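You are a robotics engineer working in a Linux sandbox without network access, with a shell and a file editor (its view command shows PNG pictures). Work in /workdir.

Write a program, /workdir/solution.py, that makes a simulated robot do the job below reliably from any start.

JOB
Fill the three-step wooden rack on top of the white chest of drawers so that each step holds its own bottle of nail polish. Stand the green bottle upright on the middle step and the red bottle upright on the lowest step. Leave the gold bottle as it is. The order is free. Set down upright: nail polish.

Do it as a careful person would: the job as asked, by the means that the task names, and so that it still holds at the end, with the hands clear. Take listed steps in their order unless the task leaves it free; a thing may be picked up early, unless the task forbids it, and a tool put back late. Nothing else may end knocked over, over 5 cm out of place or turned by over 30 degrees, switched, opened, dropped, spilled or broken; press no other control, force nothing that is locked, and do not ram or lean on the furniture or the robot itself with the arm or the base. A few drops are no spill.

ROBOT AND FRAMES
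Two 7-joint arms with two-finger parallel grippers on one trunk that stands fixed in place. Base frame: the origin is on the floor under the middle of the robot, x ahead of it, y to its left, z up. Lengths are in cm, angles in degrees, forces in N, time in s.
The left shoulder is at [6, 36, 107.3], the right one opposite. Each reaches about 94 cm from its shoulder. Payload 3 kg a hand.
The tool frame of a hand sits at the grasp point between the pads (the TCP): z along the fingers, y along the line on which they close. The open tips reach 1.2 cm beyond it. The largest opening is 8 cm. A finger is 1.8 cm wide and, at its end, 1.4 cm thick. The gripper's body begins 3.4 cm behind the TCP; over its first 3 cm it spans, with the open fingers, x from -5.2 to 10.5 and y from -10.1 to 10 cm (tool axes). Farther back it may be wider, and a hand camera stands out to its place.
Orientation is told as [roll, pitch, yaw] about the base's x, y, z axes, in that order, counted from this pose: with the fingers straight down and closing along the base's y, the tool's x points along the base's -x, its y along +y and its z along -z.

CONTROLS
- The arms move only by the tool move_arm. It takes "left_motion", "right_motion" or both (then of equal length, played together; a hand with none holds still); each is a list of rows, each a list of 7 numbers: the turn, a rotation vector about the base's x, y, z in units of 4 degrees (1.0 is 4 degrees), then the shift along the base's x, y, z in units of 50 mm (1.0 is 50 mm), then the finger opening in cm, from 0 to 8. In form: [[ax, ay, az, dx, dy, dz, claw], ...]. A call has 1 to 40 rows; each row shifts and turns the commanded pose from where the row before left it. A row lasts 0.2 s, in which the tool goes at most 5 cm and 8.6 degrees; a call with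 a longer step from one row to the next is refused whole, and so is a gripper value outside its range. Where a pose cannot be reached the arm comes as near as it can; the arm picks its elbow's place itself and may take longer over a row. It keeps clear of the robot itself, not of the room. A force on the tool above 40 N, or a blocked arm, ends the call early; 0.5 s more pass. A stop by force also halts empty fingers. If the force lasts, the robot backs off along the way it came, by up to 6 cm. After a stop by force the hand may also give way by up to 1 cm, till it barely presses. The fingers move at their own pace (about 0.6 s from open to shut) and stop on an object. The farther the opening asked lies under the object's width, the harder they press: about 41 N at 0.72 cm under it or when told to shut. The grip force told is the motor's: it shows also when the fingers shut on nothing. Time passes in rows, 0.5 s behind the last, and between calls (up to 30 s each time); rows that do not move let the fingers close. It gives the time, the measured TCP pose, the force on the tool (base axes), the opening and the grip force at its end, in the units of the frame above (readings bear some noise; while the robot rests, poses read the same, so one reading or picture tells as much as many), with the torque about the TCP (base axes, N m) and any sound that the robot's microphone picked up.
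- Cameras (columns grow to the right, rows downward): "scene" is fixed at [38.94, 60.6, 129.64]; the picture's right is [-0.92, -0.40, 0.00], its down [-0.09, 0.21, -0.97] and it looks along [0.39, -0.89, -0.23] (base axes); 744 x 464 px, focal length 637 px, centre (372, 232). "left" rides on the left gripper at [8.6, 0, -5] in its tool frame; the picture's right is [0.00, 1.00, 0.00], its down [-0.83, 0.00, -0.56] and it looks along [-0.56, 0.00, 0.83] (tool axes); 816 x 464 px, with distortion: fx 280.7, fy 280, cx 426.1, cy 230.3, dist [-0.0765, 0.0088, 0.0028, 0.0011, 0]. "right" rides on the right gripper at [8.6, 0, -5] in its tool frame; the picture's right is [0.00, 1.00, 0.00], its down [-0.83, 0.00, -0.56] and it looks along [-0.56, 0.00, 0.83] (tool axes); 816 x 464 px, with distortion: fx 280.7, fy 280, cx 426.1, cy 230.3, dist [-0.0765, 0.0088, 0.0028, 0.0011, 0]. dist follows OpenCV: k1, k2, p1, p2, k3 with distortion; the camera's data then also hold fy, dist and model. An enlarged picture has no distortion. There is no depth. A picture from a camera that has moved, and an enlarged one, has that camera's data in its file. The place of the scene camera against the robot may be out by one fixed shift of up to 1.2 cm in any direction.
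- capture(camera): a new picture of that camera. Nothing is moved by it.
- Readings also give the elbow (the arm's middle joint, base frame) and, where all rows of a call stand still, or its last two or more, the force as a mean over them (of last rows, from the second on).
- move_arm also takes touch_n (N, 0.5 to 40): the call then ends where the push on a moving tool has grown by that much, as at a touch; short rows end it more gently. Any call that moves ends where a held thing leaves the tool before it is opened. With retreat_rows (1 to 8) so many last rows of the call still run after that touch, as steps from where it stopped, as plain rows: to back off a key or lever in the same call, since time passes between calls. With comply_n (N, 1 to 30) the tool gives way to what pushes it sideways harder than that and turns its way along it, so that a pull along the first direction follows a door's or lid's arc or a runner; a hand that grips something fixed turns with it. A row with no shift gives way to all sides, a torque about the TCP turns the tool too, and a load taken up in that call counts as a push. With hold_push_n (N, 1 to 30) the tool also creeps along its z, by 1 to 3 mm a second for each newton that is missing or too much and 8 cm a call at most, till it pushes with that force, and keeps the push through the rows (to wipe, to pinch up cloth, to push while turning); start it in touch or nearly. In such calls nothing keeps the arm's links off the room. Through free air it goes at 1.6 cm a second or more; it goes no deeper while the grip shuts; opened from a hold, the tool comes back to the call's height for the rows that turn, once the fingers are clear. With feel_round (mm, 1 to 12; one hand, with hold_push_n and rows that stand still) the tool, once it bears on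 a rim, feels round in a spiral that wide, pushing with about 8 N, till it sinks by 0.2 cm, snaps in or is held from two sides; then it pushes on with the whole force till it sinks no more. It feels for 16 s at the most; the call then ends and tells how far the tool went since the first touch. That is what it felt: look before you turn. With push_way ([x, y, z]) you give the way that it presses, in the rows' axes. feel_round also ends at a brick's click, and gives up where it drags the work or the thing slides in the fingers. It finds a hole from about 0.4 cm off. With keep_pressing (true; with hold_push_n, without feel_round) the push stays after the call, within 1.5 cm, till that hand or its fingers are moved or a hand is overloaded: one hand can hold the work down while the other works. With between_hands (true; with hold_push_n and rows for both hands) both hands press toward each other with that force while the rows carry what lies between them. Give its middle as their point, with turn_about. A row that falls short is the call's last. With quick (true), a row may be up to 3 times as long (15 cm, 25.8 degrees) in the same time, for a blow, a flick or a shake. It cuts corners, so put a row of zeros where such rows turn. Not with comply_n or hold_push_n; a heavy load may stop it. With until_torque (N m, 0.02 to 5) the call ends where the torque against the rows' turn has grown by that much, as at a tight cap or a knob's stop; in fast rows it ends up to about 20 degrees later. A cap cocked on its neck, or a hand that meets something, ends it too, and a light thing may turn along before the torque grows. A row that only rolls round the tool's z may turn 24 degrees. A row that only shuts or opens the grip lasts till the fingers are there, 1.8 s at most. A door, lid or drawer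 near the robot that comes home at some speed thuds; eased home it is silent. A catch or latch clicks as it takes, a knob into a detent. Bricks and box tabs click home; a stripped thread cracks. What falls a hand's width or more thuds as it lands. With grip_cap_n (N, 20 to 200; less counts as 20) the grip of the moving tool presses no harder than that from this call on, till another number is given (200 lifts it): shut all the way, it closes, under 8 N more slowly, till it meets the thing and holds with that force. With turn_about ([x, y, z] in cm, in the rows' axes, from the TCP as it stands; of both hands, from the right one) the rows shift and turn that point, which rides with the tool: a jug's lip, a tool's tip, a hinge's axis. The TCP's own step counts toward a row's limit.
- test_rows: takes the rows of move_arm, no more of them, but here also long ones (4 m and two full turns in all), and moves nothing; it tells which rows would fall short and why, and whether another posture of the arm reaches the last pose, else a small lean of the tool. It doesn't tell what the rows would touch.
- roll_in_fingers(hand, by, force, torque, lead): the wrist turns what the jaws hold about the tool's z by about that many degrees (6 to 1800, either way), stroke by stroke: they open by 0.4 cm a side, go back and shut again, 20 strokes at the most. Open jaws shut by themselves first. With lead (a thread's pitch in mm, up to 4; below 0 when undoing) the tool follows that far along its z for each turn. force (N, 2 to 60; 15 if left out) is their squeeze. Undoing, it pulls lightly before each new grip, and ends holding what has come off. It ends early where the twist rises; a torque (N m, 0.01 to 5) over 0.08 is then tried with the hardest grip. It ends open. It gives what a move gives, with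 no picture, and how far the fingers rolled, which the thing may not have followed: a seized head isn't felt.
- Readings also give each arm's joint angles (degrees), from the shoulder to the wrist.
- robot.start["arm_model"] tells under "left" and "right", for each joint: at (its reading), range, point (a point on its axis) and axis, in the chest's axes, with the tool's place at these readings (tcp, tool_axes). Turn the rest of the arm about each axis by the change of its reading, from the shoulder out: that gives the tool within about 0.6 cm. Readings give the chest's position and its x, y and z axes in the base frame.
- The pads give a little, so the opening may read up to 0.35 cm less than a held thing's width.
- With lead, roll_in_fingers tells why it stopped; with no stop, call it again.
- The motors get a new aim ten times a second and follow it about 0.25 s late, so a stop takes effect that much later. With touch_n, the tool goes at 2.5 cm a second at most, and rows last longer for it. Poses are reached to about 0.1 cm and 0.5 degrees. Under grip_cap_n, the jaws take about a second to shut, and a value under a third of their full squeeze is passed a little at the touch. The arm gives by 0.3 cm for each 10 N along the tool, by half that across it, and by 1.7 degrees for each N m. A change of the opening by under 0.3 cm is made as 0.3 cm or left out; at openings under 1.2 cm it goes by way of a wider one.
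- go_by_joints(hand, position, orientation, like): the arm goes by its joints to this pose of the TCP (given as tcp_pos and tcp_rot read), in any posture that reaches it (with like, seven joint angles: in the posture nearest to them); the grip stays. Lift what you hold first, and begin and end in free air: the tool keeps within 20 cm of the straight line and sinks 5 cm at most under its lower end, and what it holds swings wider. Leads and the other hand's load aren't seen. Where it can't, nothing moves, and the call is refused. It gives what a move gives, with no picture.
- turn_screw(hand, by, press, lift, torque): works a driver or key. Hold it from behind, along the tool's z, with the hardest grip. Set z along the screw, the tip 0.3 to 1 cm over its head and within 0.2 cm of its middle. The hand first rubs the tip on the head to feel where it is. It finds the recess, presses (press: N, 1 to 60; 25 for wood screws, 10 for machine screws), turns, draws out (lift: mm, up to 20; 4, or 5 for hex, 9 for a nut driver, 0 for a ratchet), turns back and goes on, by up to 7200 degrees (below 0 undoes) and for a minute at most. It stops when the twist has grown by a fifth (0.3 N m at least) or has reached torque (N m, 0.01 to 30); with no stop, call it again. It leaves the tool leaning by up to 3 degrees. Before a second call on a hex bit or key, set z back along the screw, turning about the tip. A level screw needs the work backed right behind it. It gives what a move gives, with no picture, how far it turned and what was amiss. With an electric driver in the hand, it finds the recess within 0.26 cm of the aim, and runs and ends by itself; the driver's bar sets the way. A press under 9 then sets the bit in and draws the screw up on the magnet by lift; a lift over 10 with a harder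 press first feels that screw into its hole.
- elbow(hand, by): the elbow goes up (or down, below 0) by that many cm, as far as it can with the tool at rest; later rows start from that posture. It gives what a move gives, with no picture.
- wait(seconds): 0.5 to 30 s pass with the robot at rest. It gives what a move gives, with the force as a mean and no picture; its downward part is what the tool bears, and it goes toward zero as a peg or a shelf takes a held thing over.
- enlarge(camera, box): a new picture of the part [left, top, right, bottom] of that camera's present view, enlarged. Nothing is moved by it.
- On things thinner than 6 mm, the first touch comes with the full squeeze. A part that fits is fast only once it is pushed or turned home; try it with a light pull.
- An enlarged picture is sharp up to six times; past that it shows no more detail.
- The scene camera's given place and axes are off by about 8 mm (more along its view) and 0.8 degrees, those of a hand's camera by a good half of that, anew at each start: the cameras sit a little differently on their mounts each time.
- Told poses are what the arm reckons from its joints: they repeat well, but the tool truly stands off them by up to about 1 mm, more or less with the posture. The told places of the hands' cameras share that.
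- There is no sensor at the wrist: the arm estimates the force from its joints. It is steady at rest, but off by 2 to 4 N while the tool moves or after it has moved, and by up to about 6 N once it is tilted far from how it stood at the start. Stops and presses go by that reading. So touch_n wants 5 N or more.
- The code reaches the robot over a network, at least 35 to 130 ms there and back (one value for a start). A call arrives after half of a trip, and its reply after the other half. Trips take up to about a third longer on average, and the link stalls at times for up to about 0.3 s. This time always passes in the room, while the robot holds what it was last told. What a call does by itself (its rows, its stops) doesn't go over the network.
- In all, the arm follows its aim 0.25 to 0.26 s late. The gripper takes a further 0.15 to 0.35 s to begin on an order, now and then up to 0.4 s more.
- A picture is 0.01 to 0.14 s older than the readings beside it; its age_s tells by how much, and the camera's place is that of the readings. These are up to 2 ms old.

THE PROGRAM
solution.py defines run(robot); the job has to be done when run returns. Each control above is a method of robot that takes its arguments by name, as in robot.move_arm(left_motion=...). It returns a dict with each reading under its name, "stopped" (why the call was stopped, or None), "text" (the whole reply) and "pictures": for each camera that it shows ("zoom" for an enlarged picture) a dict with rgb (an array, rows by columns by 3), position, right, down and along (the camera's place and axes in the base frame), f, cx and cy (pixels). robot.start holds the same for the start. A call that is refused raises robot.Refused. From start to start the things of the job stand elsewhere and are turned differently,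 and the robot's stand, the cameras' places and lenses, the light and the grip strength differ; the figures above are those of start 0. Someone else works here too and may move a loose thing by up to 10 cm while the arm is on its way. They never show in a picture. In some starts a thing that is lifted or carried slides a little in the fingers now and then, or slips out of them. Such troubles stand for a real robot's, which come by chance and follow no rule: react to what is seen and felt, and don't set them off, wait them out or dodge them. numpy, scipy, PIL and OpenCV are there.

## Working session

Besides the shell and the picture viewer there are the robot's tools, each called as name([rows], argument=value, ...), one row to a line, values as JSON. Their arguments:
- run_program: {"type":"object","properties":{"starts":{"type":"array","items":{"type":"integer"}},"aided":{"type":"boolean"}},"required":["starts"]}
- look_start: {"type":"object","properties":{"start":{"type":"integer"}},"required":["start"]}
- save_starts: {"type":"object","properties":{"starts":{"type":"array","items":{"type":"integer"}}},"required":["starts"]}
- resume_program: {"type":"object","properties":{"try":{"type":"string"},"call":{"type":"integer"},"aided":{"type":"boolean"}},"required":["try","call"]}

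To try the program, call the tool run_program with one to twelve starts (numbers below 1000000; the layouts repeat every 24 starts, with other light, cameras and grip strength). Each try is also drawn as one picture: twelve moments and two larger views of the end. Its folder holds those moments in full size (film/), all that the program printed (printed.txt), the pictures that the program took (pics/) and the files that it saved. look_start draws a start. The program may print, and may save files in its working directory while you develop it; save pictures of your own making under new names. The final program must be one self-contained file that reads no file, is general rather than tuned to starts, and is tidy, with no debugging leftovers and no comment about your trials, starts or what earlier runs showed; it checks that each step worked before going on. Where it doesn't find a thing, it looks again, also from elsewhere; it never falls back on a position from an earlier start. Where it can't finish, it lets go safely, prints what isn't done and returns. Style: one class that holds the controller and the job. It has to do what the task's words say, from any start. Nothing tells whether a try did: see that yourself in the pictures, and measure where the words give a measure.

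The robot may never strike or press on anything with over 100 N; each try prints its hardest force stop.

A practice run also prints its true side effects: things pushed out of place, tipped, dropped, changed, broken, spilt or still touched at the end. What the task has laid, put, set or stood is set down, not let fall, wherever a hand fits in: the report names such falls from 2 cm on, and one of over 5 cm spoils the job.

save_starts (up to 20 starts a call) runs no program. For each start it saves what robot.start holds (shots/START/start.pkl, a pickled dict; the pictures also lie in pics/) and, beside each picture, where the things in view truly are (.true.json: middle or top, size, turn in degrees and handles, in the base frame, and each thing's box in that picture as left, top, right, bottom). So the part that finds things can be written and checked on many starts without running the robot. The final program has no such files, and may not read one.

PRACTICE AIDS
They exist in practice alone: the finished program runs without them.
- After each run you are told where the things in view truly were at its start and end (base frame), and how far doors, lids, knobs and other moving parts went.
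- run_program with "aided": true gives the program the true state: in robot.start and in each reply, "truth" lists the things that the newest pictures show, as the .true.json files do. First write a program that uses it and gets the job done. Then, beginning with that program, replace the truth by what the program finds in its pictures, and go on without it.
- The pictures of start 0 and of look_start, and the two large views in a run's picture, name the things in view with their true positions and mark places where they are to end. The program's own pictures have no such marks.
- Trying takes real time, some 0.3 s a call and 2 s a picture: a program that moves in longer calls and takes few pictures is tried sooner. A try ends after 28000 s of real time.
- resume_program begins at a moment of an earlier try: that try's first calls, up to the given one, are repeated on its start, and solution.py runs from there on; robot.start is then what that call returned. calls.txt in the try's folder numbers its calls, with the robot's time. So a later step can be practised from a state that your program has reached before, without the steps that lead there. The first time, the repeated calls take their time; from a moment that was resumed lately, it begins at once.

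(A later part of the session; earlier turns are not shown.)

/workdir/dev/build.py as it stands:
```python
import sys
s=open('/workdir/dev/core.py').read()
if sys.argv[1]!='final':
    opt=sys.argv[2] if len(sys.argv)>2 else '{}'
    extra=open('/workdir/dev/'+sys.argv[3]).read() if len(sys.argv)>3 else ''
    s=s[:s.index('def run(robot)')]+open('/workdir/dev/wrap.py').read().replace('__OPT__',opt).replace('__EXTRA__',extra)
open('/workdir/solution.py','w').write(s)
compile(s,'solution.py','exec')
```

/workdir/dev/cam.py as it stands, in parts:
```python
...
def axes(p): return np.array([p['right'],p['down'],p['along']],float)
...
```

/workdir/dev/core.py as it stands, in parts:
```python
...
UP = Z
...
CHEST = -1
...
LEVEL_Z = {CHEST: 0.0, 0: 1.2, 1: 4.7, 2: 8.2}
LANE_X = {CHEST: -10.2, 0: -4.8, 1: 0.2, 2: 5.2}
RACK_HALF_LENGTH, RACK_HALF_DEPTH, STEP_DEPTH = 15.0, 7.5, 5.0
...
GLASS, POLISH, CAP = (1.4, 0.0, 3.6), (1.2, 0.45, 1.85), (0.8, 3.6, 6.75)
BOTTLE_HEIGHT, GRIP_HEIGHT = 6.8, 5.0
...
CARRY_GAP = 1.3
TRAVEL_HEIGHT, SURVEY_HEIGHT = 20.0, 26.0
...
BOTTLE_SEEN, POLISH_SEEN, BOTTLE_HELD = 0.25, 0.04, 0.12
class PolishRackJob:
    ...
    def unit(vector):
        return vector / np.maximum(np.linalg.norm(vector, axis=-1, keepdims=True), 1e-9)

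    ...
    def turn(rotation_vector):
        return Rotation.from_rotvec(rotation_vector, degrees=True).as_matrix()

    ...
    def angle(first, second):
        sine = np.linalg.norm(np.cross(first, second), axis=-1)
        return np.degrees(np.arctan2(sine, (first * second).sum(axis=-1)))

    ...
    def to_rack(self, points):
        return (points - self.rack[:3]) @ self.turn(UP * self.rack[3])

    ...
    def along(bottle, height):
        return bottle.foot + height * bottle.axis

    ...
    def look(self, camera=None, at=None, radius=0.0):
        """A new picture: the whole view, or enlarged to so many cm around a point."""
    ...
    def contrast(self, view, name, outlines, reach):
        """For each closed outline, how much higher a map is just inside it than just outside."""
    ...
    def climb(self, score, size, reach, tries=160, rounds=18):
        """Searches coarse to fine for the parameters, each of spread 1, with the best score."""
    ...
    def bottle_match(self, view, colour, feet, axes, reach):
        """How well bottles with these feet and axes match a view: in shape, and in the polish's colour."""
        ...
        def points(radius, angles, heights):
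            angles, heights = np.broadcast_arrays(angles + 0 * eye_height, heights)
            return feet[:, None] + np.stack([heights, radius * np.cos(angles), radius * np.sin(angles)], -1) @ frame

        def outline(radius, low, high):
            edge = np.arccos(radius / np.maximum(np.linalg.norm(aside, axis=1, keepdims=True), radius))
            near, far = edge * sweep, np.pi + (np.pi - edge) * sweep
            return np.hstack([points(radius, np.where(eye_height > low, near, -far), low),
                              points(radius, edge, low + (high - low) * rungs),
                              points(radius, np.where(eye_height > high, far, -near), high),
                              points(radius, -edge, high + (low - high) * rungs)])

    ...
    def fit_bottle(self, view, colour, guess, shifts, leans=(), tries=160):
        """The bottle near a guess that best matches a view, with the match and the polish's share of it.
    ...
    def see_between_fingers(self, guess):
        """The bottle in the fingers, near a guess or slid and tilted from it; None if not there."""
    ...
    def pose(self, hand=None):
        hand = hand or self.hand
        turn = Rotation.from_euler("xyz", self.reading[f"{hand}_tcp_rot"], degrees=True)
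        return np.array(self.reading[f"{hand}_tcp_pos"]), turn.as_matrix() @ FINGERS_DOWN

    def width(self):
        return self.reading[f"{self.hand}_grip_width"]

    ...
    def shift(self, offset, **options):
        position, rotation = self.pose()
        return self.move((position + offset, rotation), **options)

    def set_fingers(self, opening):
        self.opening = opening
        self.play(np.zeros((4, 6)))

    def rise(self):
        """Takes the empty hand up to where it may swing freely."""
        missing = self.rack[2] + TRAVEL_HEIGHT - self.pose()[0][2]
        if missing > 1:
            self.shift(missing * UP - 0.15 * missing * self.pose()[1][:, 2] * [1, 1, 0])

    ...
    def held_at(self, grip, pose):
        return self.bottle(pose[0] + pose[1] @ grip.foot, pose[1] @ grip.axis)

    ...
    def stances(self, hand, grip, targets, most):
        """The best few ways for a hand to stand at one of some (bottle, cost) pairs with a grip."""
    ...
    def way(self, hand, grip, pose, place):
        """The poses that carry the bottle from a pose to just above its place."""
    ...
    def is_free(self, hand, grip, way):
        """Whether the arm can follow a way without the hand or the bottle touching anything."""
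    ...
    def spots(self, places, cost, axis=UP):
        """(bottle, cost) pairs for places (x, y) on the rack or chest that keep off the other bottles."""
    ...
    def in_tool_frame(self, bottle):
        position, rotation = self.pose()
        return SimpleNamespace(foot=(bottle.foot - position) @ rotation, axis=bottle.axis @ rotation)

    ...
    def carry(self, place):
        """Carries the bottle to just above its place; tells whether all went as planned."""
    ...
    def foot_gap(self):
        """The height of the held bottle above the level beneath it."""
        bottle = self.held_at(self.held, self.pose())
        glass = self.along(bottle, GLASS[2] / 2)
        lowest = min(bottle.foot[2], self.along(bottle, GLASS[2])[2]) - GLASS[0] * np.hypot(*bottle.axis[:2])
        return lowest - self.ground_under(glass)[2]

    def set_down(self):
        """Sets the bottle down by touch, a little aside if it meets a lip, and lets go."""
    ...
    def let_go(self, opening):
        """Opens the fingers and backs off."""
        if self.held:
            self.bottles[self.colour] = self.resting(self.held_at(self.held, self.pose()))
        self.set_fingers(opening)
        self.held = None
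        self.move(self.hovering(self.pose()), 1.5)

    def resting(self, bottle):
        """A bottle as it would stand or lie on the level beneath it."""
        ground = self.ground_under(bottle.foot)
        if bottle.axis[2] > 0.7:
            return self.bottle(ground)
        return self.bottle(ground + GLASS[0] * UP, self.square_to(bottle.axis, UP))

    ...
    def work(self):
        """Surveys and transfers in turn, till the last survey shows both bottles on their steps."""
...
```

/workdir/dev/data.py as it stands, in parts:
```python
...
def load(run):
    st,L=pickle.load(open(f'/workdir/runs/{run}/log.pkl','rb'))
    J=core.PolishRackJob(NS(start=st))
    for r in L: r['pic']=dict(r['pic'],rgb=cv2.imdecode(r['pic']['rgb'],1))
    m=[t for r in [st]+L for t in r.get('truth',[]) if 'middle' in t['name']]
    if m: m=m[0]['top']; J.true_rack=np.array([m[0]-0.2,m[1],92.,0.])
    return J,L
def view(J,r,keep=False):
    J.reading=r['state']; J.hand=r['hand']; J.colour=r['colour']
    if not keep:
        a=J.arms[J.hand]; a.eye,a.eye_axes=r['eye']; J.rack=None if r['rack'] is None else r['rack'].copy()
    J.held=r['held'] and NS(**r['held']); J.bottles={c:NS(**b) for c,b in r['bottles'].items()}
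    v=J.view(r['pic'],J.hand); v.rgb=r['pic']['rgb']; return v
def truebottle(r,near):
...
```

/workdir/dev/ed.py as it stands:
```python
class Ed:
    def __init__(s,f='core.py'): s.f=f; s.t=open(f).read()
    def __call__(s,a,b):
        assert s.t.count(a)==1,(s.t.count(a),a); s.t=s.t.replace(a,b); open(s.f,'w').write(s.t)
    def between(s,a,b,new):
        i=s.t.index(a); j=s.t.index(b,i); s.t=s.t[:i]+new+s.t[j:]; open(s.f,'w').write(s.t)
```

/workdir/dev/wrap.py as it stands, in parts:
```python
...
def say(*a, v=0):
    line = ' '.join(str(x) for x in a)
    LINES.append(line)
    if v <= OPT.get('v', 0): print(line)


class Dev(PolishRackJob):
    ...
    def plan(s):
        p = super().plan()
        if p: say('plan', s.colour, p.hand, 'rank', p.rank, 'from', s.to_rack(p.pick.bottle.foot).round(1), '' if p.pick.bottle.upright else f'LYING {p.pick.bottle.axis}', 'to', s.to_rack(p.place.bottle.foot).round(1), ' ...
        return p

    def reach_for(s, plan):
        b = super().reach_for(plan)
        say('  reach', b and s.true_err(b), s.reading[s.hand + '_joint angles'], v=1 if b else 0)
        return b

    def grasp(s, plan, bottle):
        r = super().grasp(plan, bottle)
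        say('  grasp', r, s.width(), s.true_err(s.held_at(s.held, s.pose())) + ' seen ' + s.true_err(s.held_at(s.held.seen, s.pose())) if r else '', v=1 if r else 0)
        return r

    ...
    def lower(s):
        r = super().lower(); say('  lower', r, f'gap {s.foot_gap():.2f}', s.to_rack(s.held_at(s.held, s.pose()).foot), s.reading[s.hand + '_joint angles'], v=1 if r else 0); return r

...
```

```bash
cd /workdir/dev; python3 - <<'E'
from ed import Ed
e=Ed()
e('''PAD_OUTLINE = np.array([[0.98, 0.1, 0.76], [0.98, 0.9, 0.76], [0.98, 0.9, -0.77],
                        [0.98, 0.77, -0.77], [-0.72, 0.77, -0.77], [-0.72, 0.1, -0.77]])''','''PAD_OUTLINE = np.array([[1.07, 0.1, 0.76], [1.07, 0.9, 0.76], [1.07, 0.9, -0.77],
                        [1.07, 0.77, -0.77], [-0.63, 0.77, -0.77], [-0.63, 0.1, -0.77]])''')
e('(1.2, 0.45, 1.85), (0.8, 3.6, 6.75)','(1.17, 0.8, 1.9), (0.79, 3.6, 6.8)')
e('''        shape = (0.4 * self.contrast(view, "cap", outline(*CAP), reach) + 0.25 * self.contrast(view, "cap", top, reach)
''','''        # Seen from one end, the cap's glossy side mirrors its surroundings and only its top is dark.
        sideways = np.clip((self.angle(axes[0], view.eye - feet[0]) - 22) / 30, 0, 1)
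        shape = (0.55 * sideways * self.contrast(view, "cap", outline(*CAP), reach)
                 + 0.55 * (1 - sideways) * self.contrast(view, "cap", top, reach)
''')
e('0.35 * self.contrast(view, colour, outline(*POLISH)','0.45 * self.contrast(view, colour, outline(*POLISH)')
e('self.look(at=self.along(guess, 4.5), radius=3.5)','self.look(at=self.along(guess, 4.0), radius=4.2)')
E
cat > t_held.py <<'E'
from data import *
import sys,time
fix='-f' in sys.argv
tot=[]
for run in [a for a in sys.argv[1:] if a[0]!='-']:
    J,L=load(run); prev=None
    for r in L:
        if r['tag']=='see_between_fingers':
            if fix: r['eye']=(r['eye'][0]+[0.09,0,0],r['eye'][1])
            v=view(J,r); b=truebottle(r,J.pose()[0])
            if b is None or J.width()<0.8 or np.linalg.norm(J.along(b,5)-J.pose()[0])>3: continue
            guess=b if r['held'] is None or prev is None else J.held_at(prev,J.pose())
            prev=J.in_tool_frame(b)
            J.look=lambda **k:v
            fits=[]; f0=J.fit_bottle
            def fb(*a,**k): f=f0(*a,**k); fits.append(f.match); return f
            J.fit_bottle=fb; s=J.see_between_fingers(guess); J.fit_bottle=f0
            if s is None: print(run,r['n'],'NONE',np.array(fits)); continue
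            d=J.along(s,5)-J.along(b,5); an=J.angle(s.axis,b.axis); ch=np.linalg.norm(J.along(guess,5)-J.along(b,5))
            tot.append([*d,an,max(fits)])
            if np.linalg.norm(d)>0.45 or an>5 or ch>0.4: print(run,r['n'],r['colour'],'w',J.width(),f'tilt {J.angle(b.axis,core.UP):.0f} change {ch:.1f} err',d,f'{an:.0f}',np.array(fits))
tot=np.array(tot); print(len(tot),tot.mean(0),tot.std(0),tot.min(0),tot.max(0))
E
time python3 t_held.py -f 007_start0 007_start8 007_start6 007_start3
```

```text
007_start0 18 green w 1.53 tilt 0 change 0.0 err [-0.3   0.01 -0.36] 1 [0.64 0.64 0.64]
007_start0 89 red w 3.6 tilt 0 change 0.0 err [-0.34 -0.11 -0.27] 1 [0.69 0.69 0.69]
007_start0 91 red w 1.62 tilt 0 change 0.0 err [-0.4  -0.09 -0.42] 1 [0.67 0.69 0.69]
007_start0 93 red w 1.62 tilt 0 change 0.1 err [-0.39 -0.04 -0.31] 1 [0.67 0.7  0.7 ]
007_start0 95 red w 1.62 tilt 0 change 0.1 err [-0.38 -0.06 -0.3 ] 1 [0.66 0.69 0.69]
007_start0 97 red w 1.62 tilt 0 change 0.2 err [-0.3   0.02 -0.39] 1 [0.68 0.68 0.68]
007_start0 101 red w 1.62 tilt 0 change 0.0 err [-0.32  0.02 -0.35] 1 [0.67 0.68 0.68]
007_start0 104 red w 1.62 tilt 0 change 0.1 err [-0.35 -0.   -0.31] 1 [0.68 0.68 0.68]
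007_start8 52 red w 1.6 tilt 0 change 1.3 err [ 0.05 -0.05  0.27] 1 [0.58 0.58 0.58]
007_start8 134 red w 1.56 tilt 0 change 1.3 err [-0.01 -0.09  0.25] 0 [0.58 0.57 0.59]
007_start8 166 red w 1.66 tilt 0 change 1.2 err [ 0.04 -0.04  0.21] 0 [0.55 0.57 0.57]
007_start6 18 green w 1.58 tilt 0 change 0.0 err [-0.37 -0.06 -0.32] 1 [0.66 0.66 0.66]
007_start6 20 green w 1.58 tilt 0 change 0.1 err [-0.32 -0.01 -0.32] 1 [0.66 0.66 0.66]
007_start6 28 green w 1.58 tilt 0 change 0.1 err [-0.35 -0.04 -0.29] 1 [0.67 0.67 0.67]
007_start6 31 green w 1.58 tilt 0 change 0.1 err [-0.39 -0.12 -0.33] 2 [0.65 0.69 0.69]
007_start6 35 green w 1.58 tilt 0 change 0.1 err [-0.4  -0.09 -0.27] 2 [0.68 0.68 0.68]
007_start3 116 green w 1.72 tilt 0 change 1.4 err [ 0.1  -0.05  0.36] 3 [0.46 0.46 0.46]
007_start3 220 red w 1.63 tilt 0 change 0.1 err [-0.41  0.11 -0.27] 1 [0.68 0.68 0.68]
007_start3 222 red w 1.63 tilt 0 change 0.1 err [-0.4   0.06 -0.26] 1 [0.66 0.68 0.68]
007_start3 242 green w 1.51 tilt 90 change 0.0 err [-0.24 -0.02 -0.39] 10 [0.6  0.62 0.62]
007_start3 244 green w 1.51 tilt 90 change 0.0 err [-0.21  0.01 -0.34] 11 [0.6  0.64 0.64]
007_start3 246 green w 1.51 tilt 94 change 0.1 err [-0.19 -0.   -0.23] 6 [0.6  0.63 0.63]
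007_start3 248 green w 1.51 tilt 78 change 0.2 err [-0.2   0.18 -0.22] 12 [0.61 0.65 0.65]
007_start3 250 green w 1.51 tilt 78 change 0.1 err [-0.13  0.13 -0.08] 19 [0.54 0.55 0.58]
007_start3 252 green w 1.51 tilt 86 change 0.2 err [-0.15  0.06  0.07] 9 [0.62 0.64 0.64]
007_start3 279 green w 1.51 tilt 90 change 0.0 err [-0.13  0.17 -0.27] 10 [0.55 0.58 0.59]
007_start3 281 green w 1.51 tilt 94 change 0.1 err [-0.16  0.21 -0.22] 6 [0.57 0.6  0.6 ]
007_start3 283 green w 1.51 tilt 90 change 0.2 err [-0.26  0.02 -0.24] 12 [0.56 0.6  0.6 ]
007_start3 285 green w 1.51 tilt 78 change 0.1 err [-0.07  0.21 -0.12] 13 [0.59 0.64 0.64]
007_start3 287 green w 1.51 tilt 60 change 0.1 err [0.08 0.25 0.08] 11 [0.58 0.59 0.64]
007_start3 289 green w 1.51 tilt 29 change 0.5 err [-0.16 -0.03 -0.  ] 3 [0.59 0.59 0.6 ]
007_start3 338 green w 1.62 tilt 0 change 1.2 err [0.05 0.01 0.35] 3 [0.5  0.49 0.49]
007_start3 384 green w 1.53 tilt 0 change 1.2 err [-0.22 -0.02 -0.18] 0 [0.49 0.56 0.56]
007_start3 417 green w 1.6 tilt 0 change 1.4 err [-0.03  0.06  0.44] 2 [0.47 0.47 0.47]
177 [-0.19 -0.03 -0.16  1.68  0.63] [0.11 0.07 0.18 2.57 0.06] [-0.41 -0.18 -0.42  0.02  0.33] [ 0.1   0.25  0.44 18.84  0.77]
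real	1m51.016s
user	1m50.757s
sys	0m0.360s
```

```bash
cd /workdir/dev; python3 - <<'E'
from ed import Ed
e=Ed()
e('top = points(CAP[0], np','top = points(CAP_TOP_RADIUS, np')
e('(0.79, 3.6, 6.8)','(0.8, 3.6, 6.8)')
e('BOTTLE_HEIGHT, GRIP_HEIGHT = 6.8, 5.0','CAP_TOP_RADIUS, BOTTLE_HEIGHT, GRIP_HEIGHT = 0.765, 6.8, 5.0')
e.between('    def fit_bottle','    def refit_resting','''    def fit_bottle(self, view, colour, guess, pivot, shifts, leans, tries=160):
        """The bottle near a guess that best matches a view, with the match and the polish's share of it.

        Shifts and leans are the directions, each as long as its spread, in which the bottle may
        be moved and its axis turned about the pivot.
        """
        shifts, leans = np.reshape(shifts, (-1, 3)), np.reshape(leans, (-1, 3))

        def bottles(trials):
            turns = self.turn(trials[:, len(shifts):] @ leans)
            feet = guess.foot + trials[:, :len(shifts)] @ shifts - pivot
            return pivot + (turns @ feet[..., None])[..., 0], turns @ guess.axis

        def score(trials, reach):
            return self.bottle_match(view, colour, *bottles(trials), reach).sum(axis=0)

        feet, axes = bottles(self.climb(score, len(shifts) + len(leans), 0.35, tries)[None])
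        shape, polish = self.bottle_match(view, colour, feet, axes, 0.1)[:, 0]
        return SimpleNamespace(bottle=self.bottle(feet[0], axes[0]), match=shape + polish, polish=polish)

''')
e('"""The bottle near a guess that best matches a view, with the match and the polish\'s share of it.\n\n        Shifts and leans are the directions, each as long as its spread, in which the bottle may\n        be moved and its axis turned about the pivot.','"""The bottle near a guess that best matches a view, with the match and the polish\'s share of it.\n\n        Shifts are the directions in which it may be moved and leans the axes about which it may\n        be turned at the pivot, each as long as its spread.')
e('''        swings = () if guess.upright else 0.15 * self.unit(np.cross(UP, guess.axis))
        return self.fit_bottle(view, colour, guess, [0.5 * X, 0.5 * Y], swings)
''','''        leans = () if guess.upright else 9 * UP
        return self.fit_bottle(view, colour, guess, self.along(guess, 4.0), [0.5 * X, 0.5 * Y], leans)
''')
e.between('    def see_between_fingers','    # ------------------------------------------------------------------ the arms','''    def see_between_fingers(self, guess):
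        """The fit of the bottle that should now be between the fingers."""
        position, rotation = self.pose()
        view = self.look(at=self.along(guess, 4.0), radius=4.2)
        return self.fit_bottle(view, self.colour, guess, position, 0.2 * np.eye(3), 1.5 * rotation[:, 1])

    def see_slip(self, before):
        """The fit of the held bottle: as it hung before, unless slid or tilted matches clearly better."""
        position, rotation = self.pose()
        side = rotation[:, 1]
        view = self.look(at=self.along(before, 4.0), radius=4.2)
        slid = self.bottle(before.foot - UP, before.axis)
        fits = [self.fit_bottle(view, self.colour, guess, position, np.array([UP, np.cross(side, UP), side]) * spreads,
                                lean * side, tries)
                for guess, spreads, lean, tries in ((before, 0.03, 0.3, 60),
                                                    (slid, [[0.7], [0.03], [0.03]], 2.0, 200),
                                                    (slid, [[0.7], [0.3], [0.03]], 15.0, 400))]
        return fits[np.argmax([fit.match + favour for fit, favour in zip(fits, (0.06, 0.03, 0.0))])]

''')
e('''        seen = self.see_between_fingers(bottle)
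        if seen and np.linalg.norm((self.along(seen, GRIP_HEIGHT) - self.along(bottle, GRIP_HEIGHT))[:2]) < 0.8:
            return bottle
        return None
''','''        return bottle if self.confirms(self.see_between_fingers(bottle), bottle) else None

    def confirms(self, fit, bottle):
        """Whether a fit shows the bottle with its cap where it was thought to be."""
        miss = np.linalg.norm(self.along(fit.bottle, GRIP_HEIGHT) - self.along(bottle, GRIP_HEIGHT))
        return fit.match > BOTTLE_HELD and miss < 1.0
''')
e.between('    def grasp(self','    def in_tool_frame','''    def grasp(self, grip, bottle):
        """Shuts the fingers on the bottle; tells whether they hold it as planned."""
        self.set_fingers(0.0)
        fit = self.see_between_fingers(bottle)
        if abs(self.width() - grip.width) > 0.4 or not self.confirms(fit, bottle):
            return False
        self.held = SimpleNamespace(**vars(self.in_tool_frame(bottle)), width=grip.width,
                                    opening=grip.opening, seen=self.in_tool_frame(fit.bottle))
        self.held.foot[1] = grip.foot[1]
        return True

''')
e.between('        seen = self.see_between_fingers(before)','    def carry(self','''        fit = self.see_slip(before)
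        if fit.match < BOTTLE_HELD:
            return False
        slide = np.linalg.norm(self.along(fit.bottle, GRIP_HEIGHT) - self.along(before, GRIP_HEIGHT))
        unchanged = slide < 0.4 and self.angle(fit.bottle.axis, before.axis) < 7
        if not unchanged:
            self.held.seen = self.in_tool_frame(fit.bottle)
            self.held.foot, self.held.axis = self.held.seen.foot, self.held.seen.axis
        return unchanged

''')
e.between('    def lower(self','    def foot_gap','''    def lower(self):
        """Lowers the bottle till it touches; tells whether that is about where it should."""
        for touch in (5, 8):
            self.shift(-(self.foot_gap() + 1.2) * UP, step=0.3, touch_n=touch)
            if self.width() < 0.8 or self.foot_gap() < 0.4:
                break
        return self.foot_gap() < 1.8

''')
e.between('    def set_down','    def let_go','')
e.between('    def bring_over_firm_ground','    def work(self','''    def nearest_place(self):
        """The nearest place to which the held bottle can be brought as it now hangs, if any."""
        pose = self.pose()
        bottle = self.resting(self.held_at(self.held, pose))
        x, y, _ = self.to_rack(bottle.foot)
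        lanes = [min(x, LANE_X[CHEST]), LANE_X[0], LANE_X[1]] if bottle.upright else [min(x, LANE_X[CHEST] - 3)]
        targets = self.spots(product(lanes, y + np.arange(-4, 5, 2)), lambda a, b: np.hypot(a - x, b - y), bottle.axis)
        places = self.stances(self.hand, self.held, targets, 30, pose[1][:, 2])
        return next((place for place in places
                     if self.is_free(self.hand, self.held, self.way(self.hand, self.held, pose, place))), None)

    def deliver(self, place):
        """Sets the held bottle down at its place or, after a slip or a stop, at the nearest one."""
        for _ in range(MOST_DETOURS):
            if self.carry(place) and self.lower() or self.held is None:
                return
            place = self.nearest_place()
            if place is None:
                break
        self.lower()

    def transfer(self, plan):
        bottle = self.reach_for(plan)
        if bottle and self.grasp(plan.grip, bottle):
            self.deliver(plan.place)
        elif bottle:
            self.setbacks[plan.hand, plan.rank] += 1
        if self.pose()[0][2] < self.rack[2] + TRAVEL_HEIGHT - 2:
            self.let_go(plan.grip.opening)

''')
e('''                self.set_down()
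                self.rise()
''','''                self.lower()
                self.let_go(self.held.opening)
                self.rise()
''')
e('MOST_ATTEMPTS = 16','MOST_ATTEMPTS, MOST_DETOURS = 24, 4')
e('''    def stances(self, hand, grip, targets, most):
        """The best few ways for a hand to stand at one of some (bottle, cost) pairs with a grip."""''','''    def stances(self, hand, grip, targets, most, favoured=None):
        """The best few ways for a hand to stand at one of some (bottle, cost) pairs with a grip."""''')
e('''            strains += 0.02 * self.angle(directions, bottle.foot - self.arms[hand].shoulder)
''','''            outward = bottle.foot - self.arms[hand].shoulder
            strains += 0.02 * self.angle(directions, outward) if favoured is None else 0.2 * self.angle(directions, favoured)
''')
e('''        (x, y, _), (goal_x, goal_y, _) = self.to_rack(start), self.to_rack(goal)
        corners = [(x, y, LEVEL_Z[first])]
        if first == CHEST and x > LANE_X[CHEST]:
            corners.append((LANE_X[CHEST], y, 0.0))
''','''        (x, y, z), (goal_x, goal_y, _) = self.to_rack(start), self.to_rack(goal)
        corners = [(x, y, max(LEVEL_Z[first], z - CARRY_GAP))]
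        if first == CHEST and x > LANE_X[CHEST]:
            corners.append((LANE_X[CHEST], y, corners[0][2]))
''')
e('''            corners += [(LANE_X[level], goal_y, LEVEL_Z[level]), (LANE_X[level], goal_y, height),
''','''            corners += [(LANE_X[level], goal_y, corners[-1][2]), (LANE_X[level], goal_y, height),
''')
e('''            if apart > 4.5:
''','''            on_edge = x > LANE_X[CHEST] and abs(y) > RACK_HALF_LENGTH - 3
            if apart > 4.5 and not on_edge:
''')
w=Ed('wrap.py')
w("def grasp(s, plan, bottle):\n        r = super().grasp(plan, bottle)","def grasp(s, grip, bottle):\n        r = super().grasp(grip, bottle)")
w("    def confirm_rack","""    def nearest_place(s):
        p = super().nearest_place(); say('  nearest', p and s.to_rack(p.bottle.foot).round(1)); return p

    def confirm_rack""")
E
cat > t_held.py <<'E'
from data import *
import sys,time
fix='-f' in sys.argv
tot=[]
for run in [a for a in sys.argv[1:] if a[0]!='-']:
    J,L=load(run); prev=None; ref=None
    for r in L:
        if r['tag'] in('see_between_fingers','see_slip'):
            if fix: r['eye']=(r['eye'][0]+[0.09,0,0],r['eye'][1])
            v=view(J,r); b=truebottle(r,J.pose()[0]); J.look=lambda **k:v
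            if b is None or J.width()<0.8 or np.linalg.norm(J.along(b,5)-J.pose()[0])>3: continue
            if r['held'] is None:
                f=J.see_between_fingers(b); ref=J.in_tool_frame(f.bottle); prev=J.in_tool_frame(b)
                tot.append([*(J.along(f.bottle,5)-J.along(b,5)),J.angle(f.bottle.axis,b.axis),f.match]); continue
            before=J.held_at(ref,J.pose()); tb=J.held_at(prev,J.pose())
            fits=[]; f0=J.fit_bottle
            def fb(*a,**k): f=f0(*a,**k); fits.append(f.match); return f
            J.fit_bottle=fb; f=J.see_slip(before); J.fit_bottle=f0; s=f.bottle
            d=J.along(s,5)-J.along(b,5); an=J.angle(s.axis,b.axis); ch=np.linalg.norm(J.along(tb,5)-J.along(b,5)); ms=np.linalg.norm(J.along(s,5)-J.along(before,5)); ma=J.angle(s.axis,before.axis)
            if ms>0.2 or ma>4 or ch>0.4 or f.match<0.3: print(run,r['n'],r['colour'],'w',J.width(),f'tilt {J.angle(b.axis,core.UP):.0f} change {ch:.1f}/{J.angle(tb.axis,b.axis):.0f} measured {ms:.1f}/{ma:.0f} err',d,f'{an:.0f}',np.array(fits))
            if ms>0.4 or ma>7: ref=J.in_tool_frame(s); prev=J.in_tool_frame(b)
tot=np.array(tot); print(len(tot),tot.mean(0),tot.std(0),tot.min(0),tot.max(0))
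E
(python3 t_held.py -f 007_start0 007_start8 007_start6 > /tmp/a.txt & python3 t_held.py -f 007_start3 > /tmp/b.txt; wait; cat /tmp/a.txt /tmp/b.txt)
```

```text
007_start8 52 red w 1.6 tilt 0 change 1.3/0 measured 1.3/1 err [-0.02 -0.08  0.02] 1 [0.35 0.59 0.59]
007_start8 134 red w 1.56 tilt 0 change 1.3/0 measured 0.9/2 err [ 0.02 -0.08  0.45] 1 [0.37 0.57 0.57]
007_start8 166 red w 1.66 tilt 0 change 1.2/0 measured 1.3/0 err [-0.08 -0.03 -0.11] 1 [0.24 0.6  0.58]
24 [-0.1  -0.07  0.06  1.15  0.67] [0.11 0.04 0.23 0.59 0.06] [-0.28 -0.14 -0.24  0.01  0.51] [0.14 0.03 0.58 1.93 0.77]
007_start3 116 green w 1.72 tilt 0 change 1.4/0 measured 1.2/0 err [-0.06 -0.02  0.04] 1 [0.12 0.49 0.46]
007_start3 289 green w 1.51 tilt 29 change 0.5/2 measured 0.4/15 err [-0.04  0.16  0.05] 13 [0.4  0.41 0.58]
007_start3 291 green w 1.51 tilt 29 change 0.2/4 measured 0.3/15 err [-0.05  0.03  0.09] 2 [0.6  0.6  0.68]
007_start3 338 green w 1.62 tilt 0 change 1.2/0 measured 1.3/1 err [-0.16  0.03 -0.09] 1 [0.11 0.51 0.49]
007_start3 384 green w 1.53 tilt 0 change 1.2/0 measured 1.2/0 err [-0.16 -0.01  0.04] 1 [0.18 0.57 0.57]
007_start3 417 green w 1.6 tilt 0 change 1.4/0 measured 0.8/2 err [0.01 0.07 0.6 ] 3 [0.16 0.46 0.47]
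007_start3 419 green w 1.51 tilt 0 change 0.1/0 measured 0.5/2 err [-0.07  0.05  0.04] 1 [0.49 0.49 0.55]
32 [-0.15 -0.01  0.    1.16  0.65] [0.05 0.05 0.12 0.52 0.03] [-0.23 -0.08 -0.4   0.03  0.57] [-0.06  0.16  0.12  2.88  0.69]
```

```bash
cd /workdir/dev; python3 build.py dev "{'v':-1}"; cat > rep.py <<'E'
import sys,glob,re
for d in sorted(glob.glob(f'/workdir/runs/{sys.argv[1]}*')):
    print('==',d.split('/')[-1])
    try: ls=open(d+'/lines.txt').read().splitlines()
    except Exception as e: print(e); continue
    for l in ls:
        if len(sys.argv)>2 or not(re.match(r'survey|  (check #\d+|grasp|confirm|lower) True|  reach err',l)): print(re.sub(r'(?<=\S) +',' ',l)[:170])
E
```

```text
(no output)
```

run_program(starts=[3,8,10,11], aided=true)

```text
start 3: the program ran to its end; ended at 84 s after 72 calls; force stops 0; side effects: none; picture: runs/008_start3/film.png
truly, at the start (base frame, cm): nail polish bottle middle [70.0, -11.9, 94.3], turned -90.0 degrees; polish rack middle step top [90.2, -1.9, 96.7], turned -90.0 degrees; nail polish bottle middle [70.0, 8.1, 94.3], turned -90.0 degrees; polish rack front step top [85.2, -1.9, 93.2], turned -90.0 degrees; polish brush cap middle [70.0, -11.9, 95.8], turned -90.0 degrees; polish brush cap middle [70.0, 8.1, 95.8], turned -90.0 degrees
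truly, at the end (base frame, cm): nail polish bottle middle [90.4, -9.8, 99.0], turned -94.0 degrees; polish rack middle step top [90.2, -1.9, 96.7], turned -90.0 degrees; nail polish bottle middle [85.3, -1.8, 95.5], turned -110.0 degrees; polish rack front step top [85.2, -1.9, 93.2], turned -90.0 degrees; polish brush cap middle [85.3, -1.8, 97.0], turned -110.0 degrees; polish brush cap middle [90.4, -9.8, 100.5], turned -94.0 degrees; polish brush cap middle [95.2, 8.1, 104.0], turned -90.0 degrees; polish rack middle [90.0, -1.9, 96.4], turned -90.0 degrees; nail polish bottle middle [95.2, 8.1, 102.5], turned -90.0 degrees; top craft chest drawer middle [74.1, -5.0, 79.7], slid to 0.0 (shut 0.0, open 34.3)
truly, parts that move: top craft chest drawer slides from 0 (shut) to 343 (open) mm: 0 at the start, 0 to 0 on the way, 0 at the end; second craft chest drawer slides from 0 (shut) to 343 (open) mm: 0 at the start, 0 to 0 on the way, 0 at the end; mixer cup slides from 0 (shut) to 3 (open) mm: -0 at the start, -0 to -0 on the way, -0 at the end
The green bottle is NOT seen standing on the middle step.
The red bottle stands on the lowest step.

start 8: the program ran to its end; ended at 81 s after 72 calls; force stops 0; side effects: none; picture: runs/008_start8/film.png
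truly, at the start (base frame, cm): nail polish bottle middle [75.2, -15.0, 94.3], turned -90.0 degrees; polish rack middle step top [95.4, -5.0, 96.7], turned -90.0 degrees; nail polish bottle middle [75.2, 5.0, 94.3], turned -90.0 degrees; polish rack front step top [90.4, -5.0, 93.2], turned -90.0 degrees; polish brush cap middle [75.2, -15.0, 95.8], turned -90.0 degrees; polish brush cap middle [75.2, 5.0, 95.8], turned -90.0 degrees; remover bottle cap middle [75.0, 34.0, 88.8], turned -102.0 degrees
truly, at the end (base frame, cm): nail polish bottle middle [95.5, -15.1, 99.0], turned -90.0 degrees; polish rack middle step top [95.4, -5.0, 96.7], turned -90.0 degrees; nail polish bottle middle [90.6, -5.1, 95.5], turned -106.0 degrees; polish rack front step top [90.4, -5.0, 93.2], turned -90.0 degrees; polish brush cap middle [90.6, -5.1, 97.0], turned -106.0 degrees; polish brush cap middle [95.5, -15.1, 100.5], turned -90.0 degrees; polish brush cap middle [100.4, 5.0, 104.0], turned -90.0 degrees; polish rack middle [95.2, -5.0, 96.4], turned -90.0 degrees; nail polish bottle middle [100.4, 5.0, 102.5], turned -90.0 degrees; top craft chest drawer middle [74.1, -5.0, 79.7], slid to 0.0 (shut 0.0, open 34.3)
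truly, parts that move: top craft chest drawer slides from 0 (shut) to 343 (open) mm: 0 at the start, 0 to 0 on the way, 0 at the end; second craft chest drawer slides from 0 (shut) to 343 (open) mm: 0 at the start, 0 to 0 on the way, 0 at the end; mixer cup slides from 0 (shut) to 3 (open) mm: -0 at the start, -0 to -0 on the way, -0 at the end
The green bottle stands on the middle step.
The red bottle stands on the lowest step.

start 10: the program ran to its end; ended at 79 s after 70 calls; force stops 0; side effects: none; picture: runs/008_start10/film.png
truly, at the start (base frame, cm): nail polish bottle middle [72.7, -25.0, 94.3], turned -90.0 degrees; polish rack middle step top [92.9, -15.0, 96.7], turned -90.0 degrees; nail polish bottle middle [72.7, -5.0, 94.3], turned -90.0 degrees; polish rack front step top [87.9, -15.0, 93.2], turned -90.0 degrees; polish brush cap middle [72.7, -5.0, 95.8], turned -90.0 degrees; polish brush cap middle [72.7, -25.0, 95.8], turned -90.0 degrees; remover bottle cap middle [75.0, 24.0, 88.8], turned -102.0 degrees
truly, at the end (base frame, cm): nail polish bottle middle [92.9, -18.9, 99.0], turned -85.0 degrees; polish rack middle step top [92.9, -15.0, 96.7], turned -90.0 degrees; nail polish bottle middle [88.0, -10.9, 95.5], turned -100.0 degrees; polish rack front step top [87.9, -15.0, 93.2], turned -90.0 degrees; polish brush cap middle [88.0, -10.9, 97.0], turned -100.0 degrees; polish brush cap middle [92.9, -18.9, 100.5], turned -85.0 degrees; polish brush cap middle [97.9, -5.0, 104.0], turned -90.0 degrees; polish rack middle [92.7, -15.0, 96.4], turned -90.0 degrees; nail polish bottle middle [97.9, -5.0, 102.5], turned -90.0 degrees; top craft chest drawer middle [74.1, -15.0, 79.7], slid to 0.0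 (shut 0.0, open 34.3)
truly, parts that move: top craft chest drawer slides from 0 (shut) to 343 (open) mm: 0 at the start, 0 to 0 on the way, 0 at the end; second craft chest drawer slides from 0 (shut) to 343 (open) mm: 0 at the start, 0 to 0 on the way, 0 at the end; mixer cup slides from 0 (shut) to 3 (open) mm: -0 at the start, -0 to -0 on the way, -0 at the end
The green bottle stands on the middle step.
The red bottle stands on the lowest step.

start 11: the program ran to its end; ended at 111 s after 96 calls; force stops 0; side effects: none; picture: runs/008_start11/film.png
truly, at the start (base frame, cm): nail polish bottle middle [72.0, -20.0, 94.3], turned -90.0 degrees; polish rack middle step top [92.2, -10.0, 96.7], turned -90.0 degrees; nail polish bottle middle [72.0, 0.0, 94.3], turned -90.0 degrees; polish rack front step top [87.2, -10.0, 93.2], turned -90.0 degrees; polish brush cap middle [72.0, -20.0, 95.8], turned -90.0 degrees; polish brush cap middle [72.0, 0.0, 95.8], turned -90.0 degrees
truly, at the end (base frame, cm): nail polish bottle middle [92.2, -15.9, 99.0], turned -90.0 degrees; polish rack middle step top [92.2, -10.0, 96.7], turned -90.0 degrees; nail polish bottle middle [87.3, -7.0, 95.5], turned -90.0 degrees; polish rack front step top [87.2, -10.0, 93.2], turned -90.0 degrees; polish brush cap middle [87.3, -7.0, 97.0], turned -90.0 degrees; polish brush cap middle [92.2, -15.9, 100.5], turned -90.0 degrees; polish brush cap middle [97.2, 0.0, 104.0], turned -90.0 degrees; polish rack middle [92.0, -10.0, 96.4], turned -90.0 degrees; nail polish bottle middle [97.2, 0.0, 102.5], turned -90.0 degrees; top craft chest drawer middle [79.1, -10.0, 79.7], slid to 0.0 (shut 0.0, open 34.3)
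truly, parts that move: top craft chest drawer slides from 0 (shut) to 343 (open) mm: 0 at the start, 0 to 0 on the way, 0 at the end; second craft chest drawer slides from 0 (shut) to 343 (open) mm: 0 at the start, 0 to 0 on the way, 0 at the end; mixer cup slides from 0 (shut) to 3 (open) mm: -0 at the start, -0 to -0 on the way, -0 at the end
The green bottle stands on the middle step.
The red bottle stands on the lowest step.
```

```bash
cd /workdir/dev; python3 rep.py 008
```

```text
== 008_start10
cal right True [ 0.12 0.08 0.02 -0.08]
plan green right rank 1 from [-20.1 -10.1 0. ] to [ 0.2 -4. 4.7] cost 3.2
plan red right rank 0 from [-20.2 9.9 0. ] to [-4.8 4. 1.2] cost 2.5
calls 70 time 78 cpu 17 elbow 36
== 008_start11
cal right True [0.11 0.1 0.02 0.03]
plan green right rank 1 from [-20.1 -10.1 0. ] to [ 0.2 -6. 4.7] cost 3.3
plan red right rank 0 from [-20.2 10. 0. ] to [-4.8 3. 1.2] cost 2.5
  check #54 False w 1.6 [-17.7 7.5 0.6] d [-0.7 -0.09 -0.74] err [-0.09 -0.05 0.54] tilt 1/6
  nearest [-17.7 7.5 0. ]
  check #56 False w 1.53 [-17.5 7.5 0.6] d [ 0.18 0.03 -0.73] err [ 0.04 -0. 0.59] tilt 1/4
  nearest [-17.5 7.5 0. ]
plan red right rank 0 from [-17.4 7.6 0. ] to [-4.8 3. 1.2] cost 2.3
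calls 96 time 110 cpu 24 elbow 36
== 008_start3
cal right True [ 0.08 0.11 0.01 -0.13]
plan green right rank 1 from [-20.1 -10.1 0. ] to [ 0.2 -8. 4.7] cost 3.9
plan red right rank 0 from [-20.2 9.9 0. ] to [-4.8 0. 1.2] cost 3.0
calls 72 time 83 cpu 20 elbow 36
== 008_start8
cal right True [ 0.08 -0.06 -0.12 0.07]
plan green right rank 4 from [-20.1 -10.1 0. ] to [ 0.2 -10. 4.7] cost 9.8
plan red right rank 3 from [-20.1 10.1 0. ] to [-4.8 0. 1.2] cost 4.3
calls 72 time 80 cpu 17 elbow 36
```

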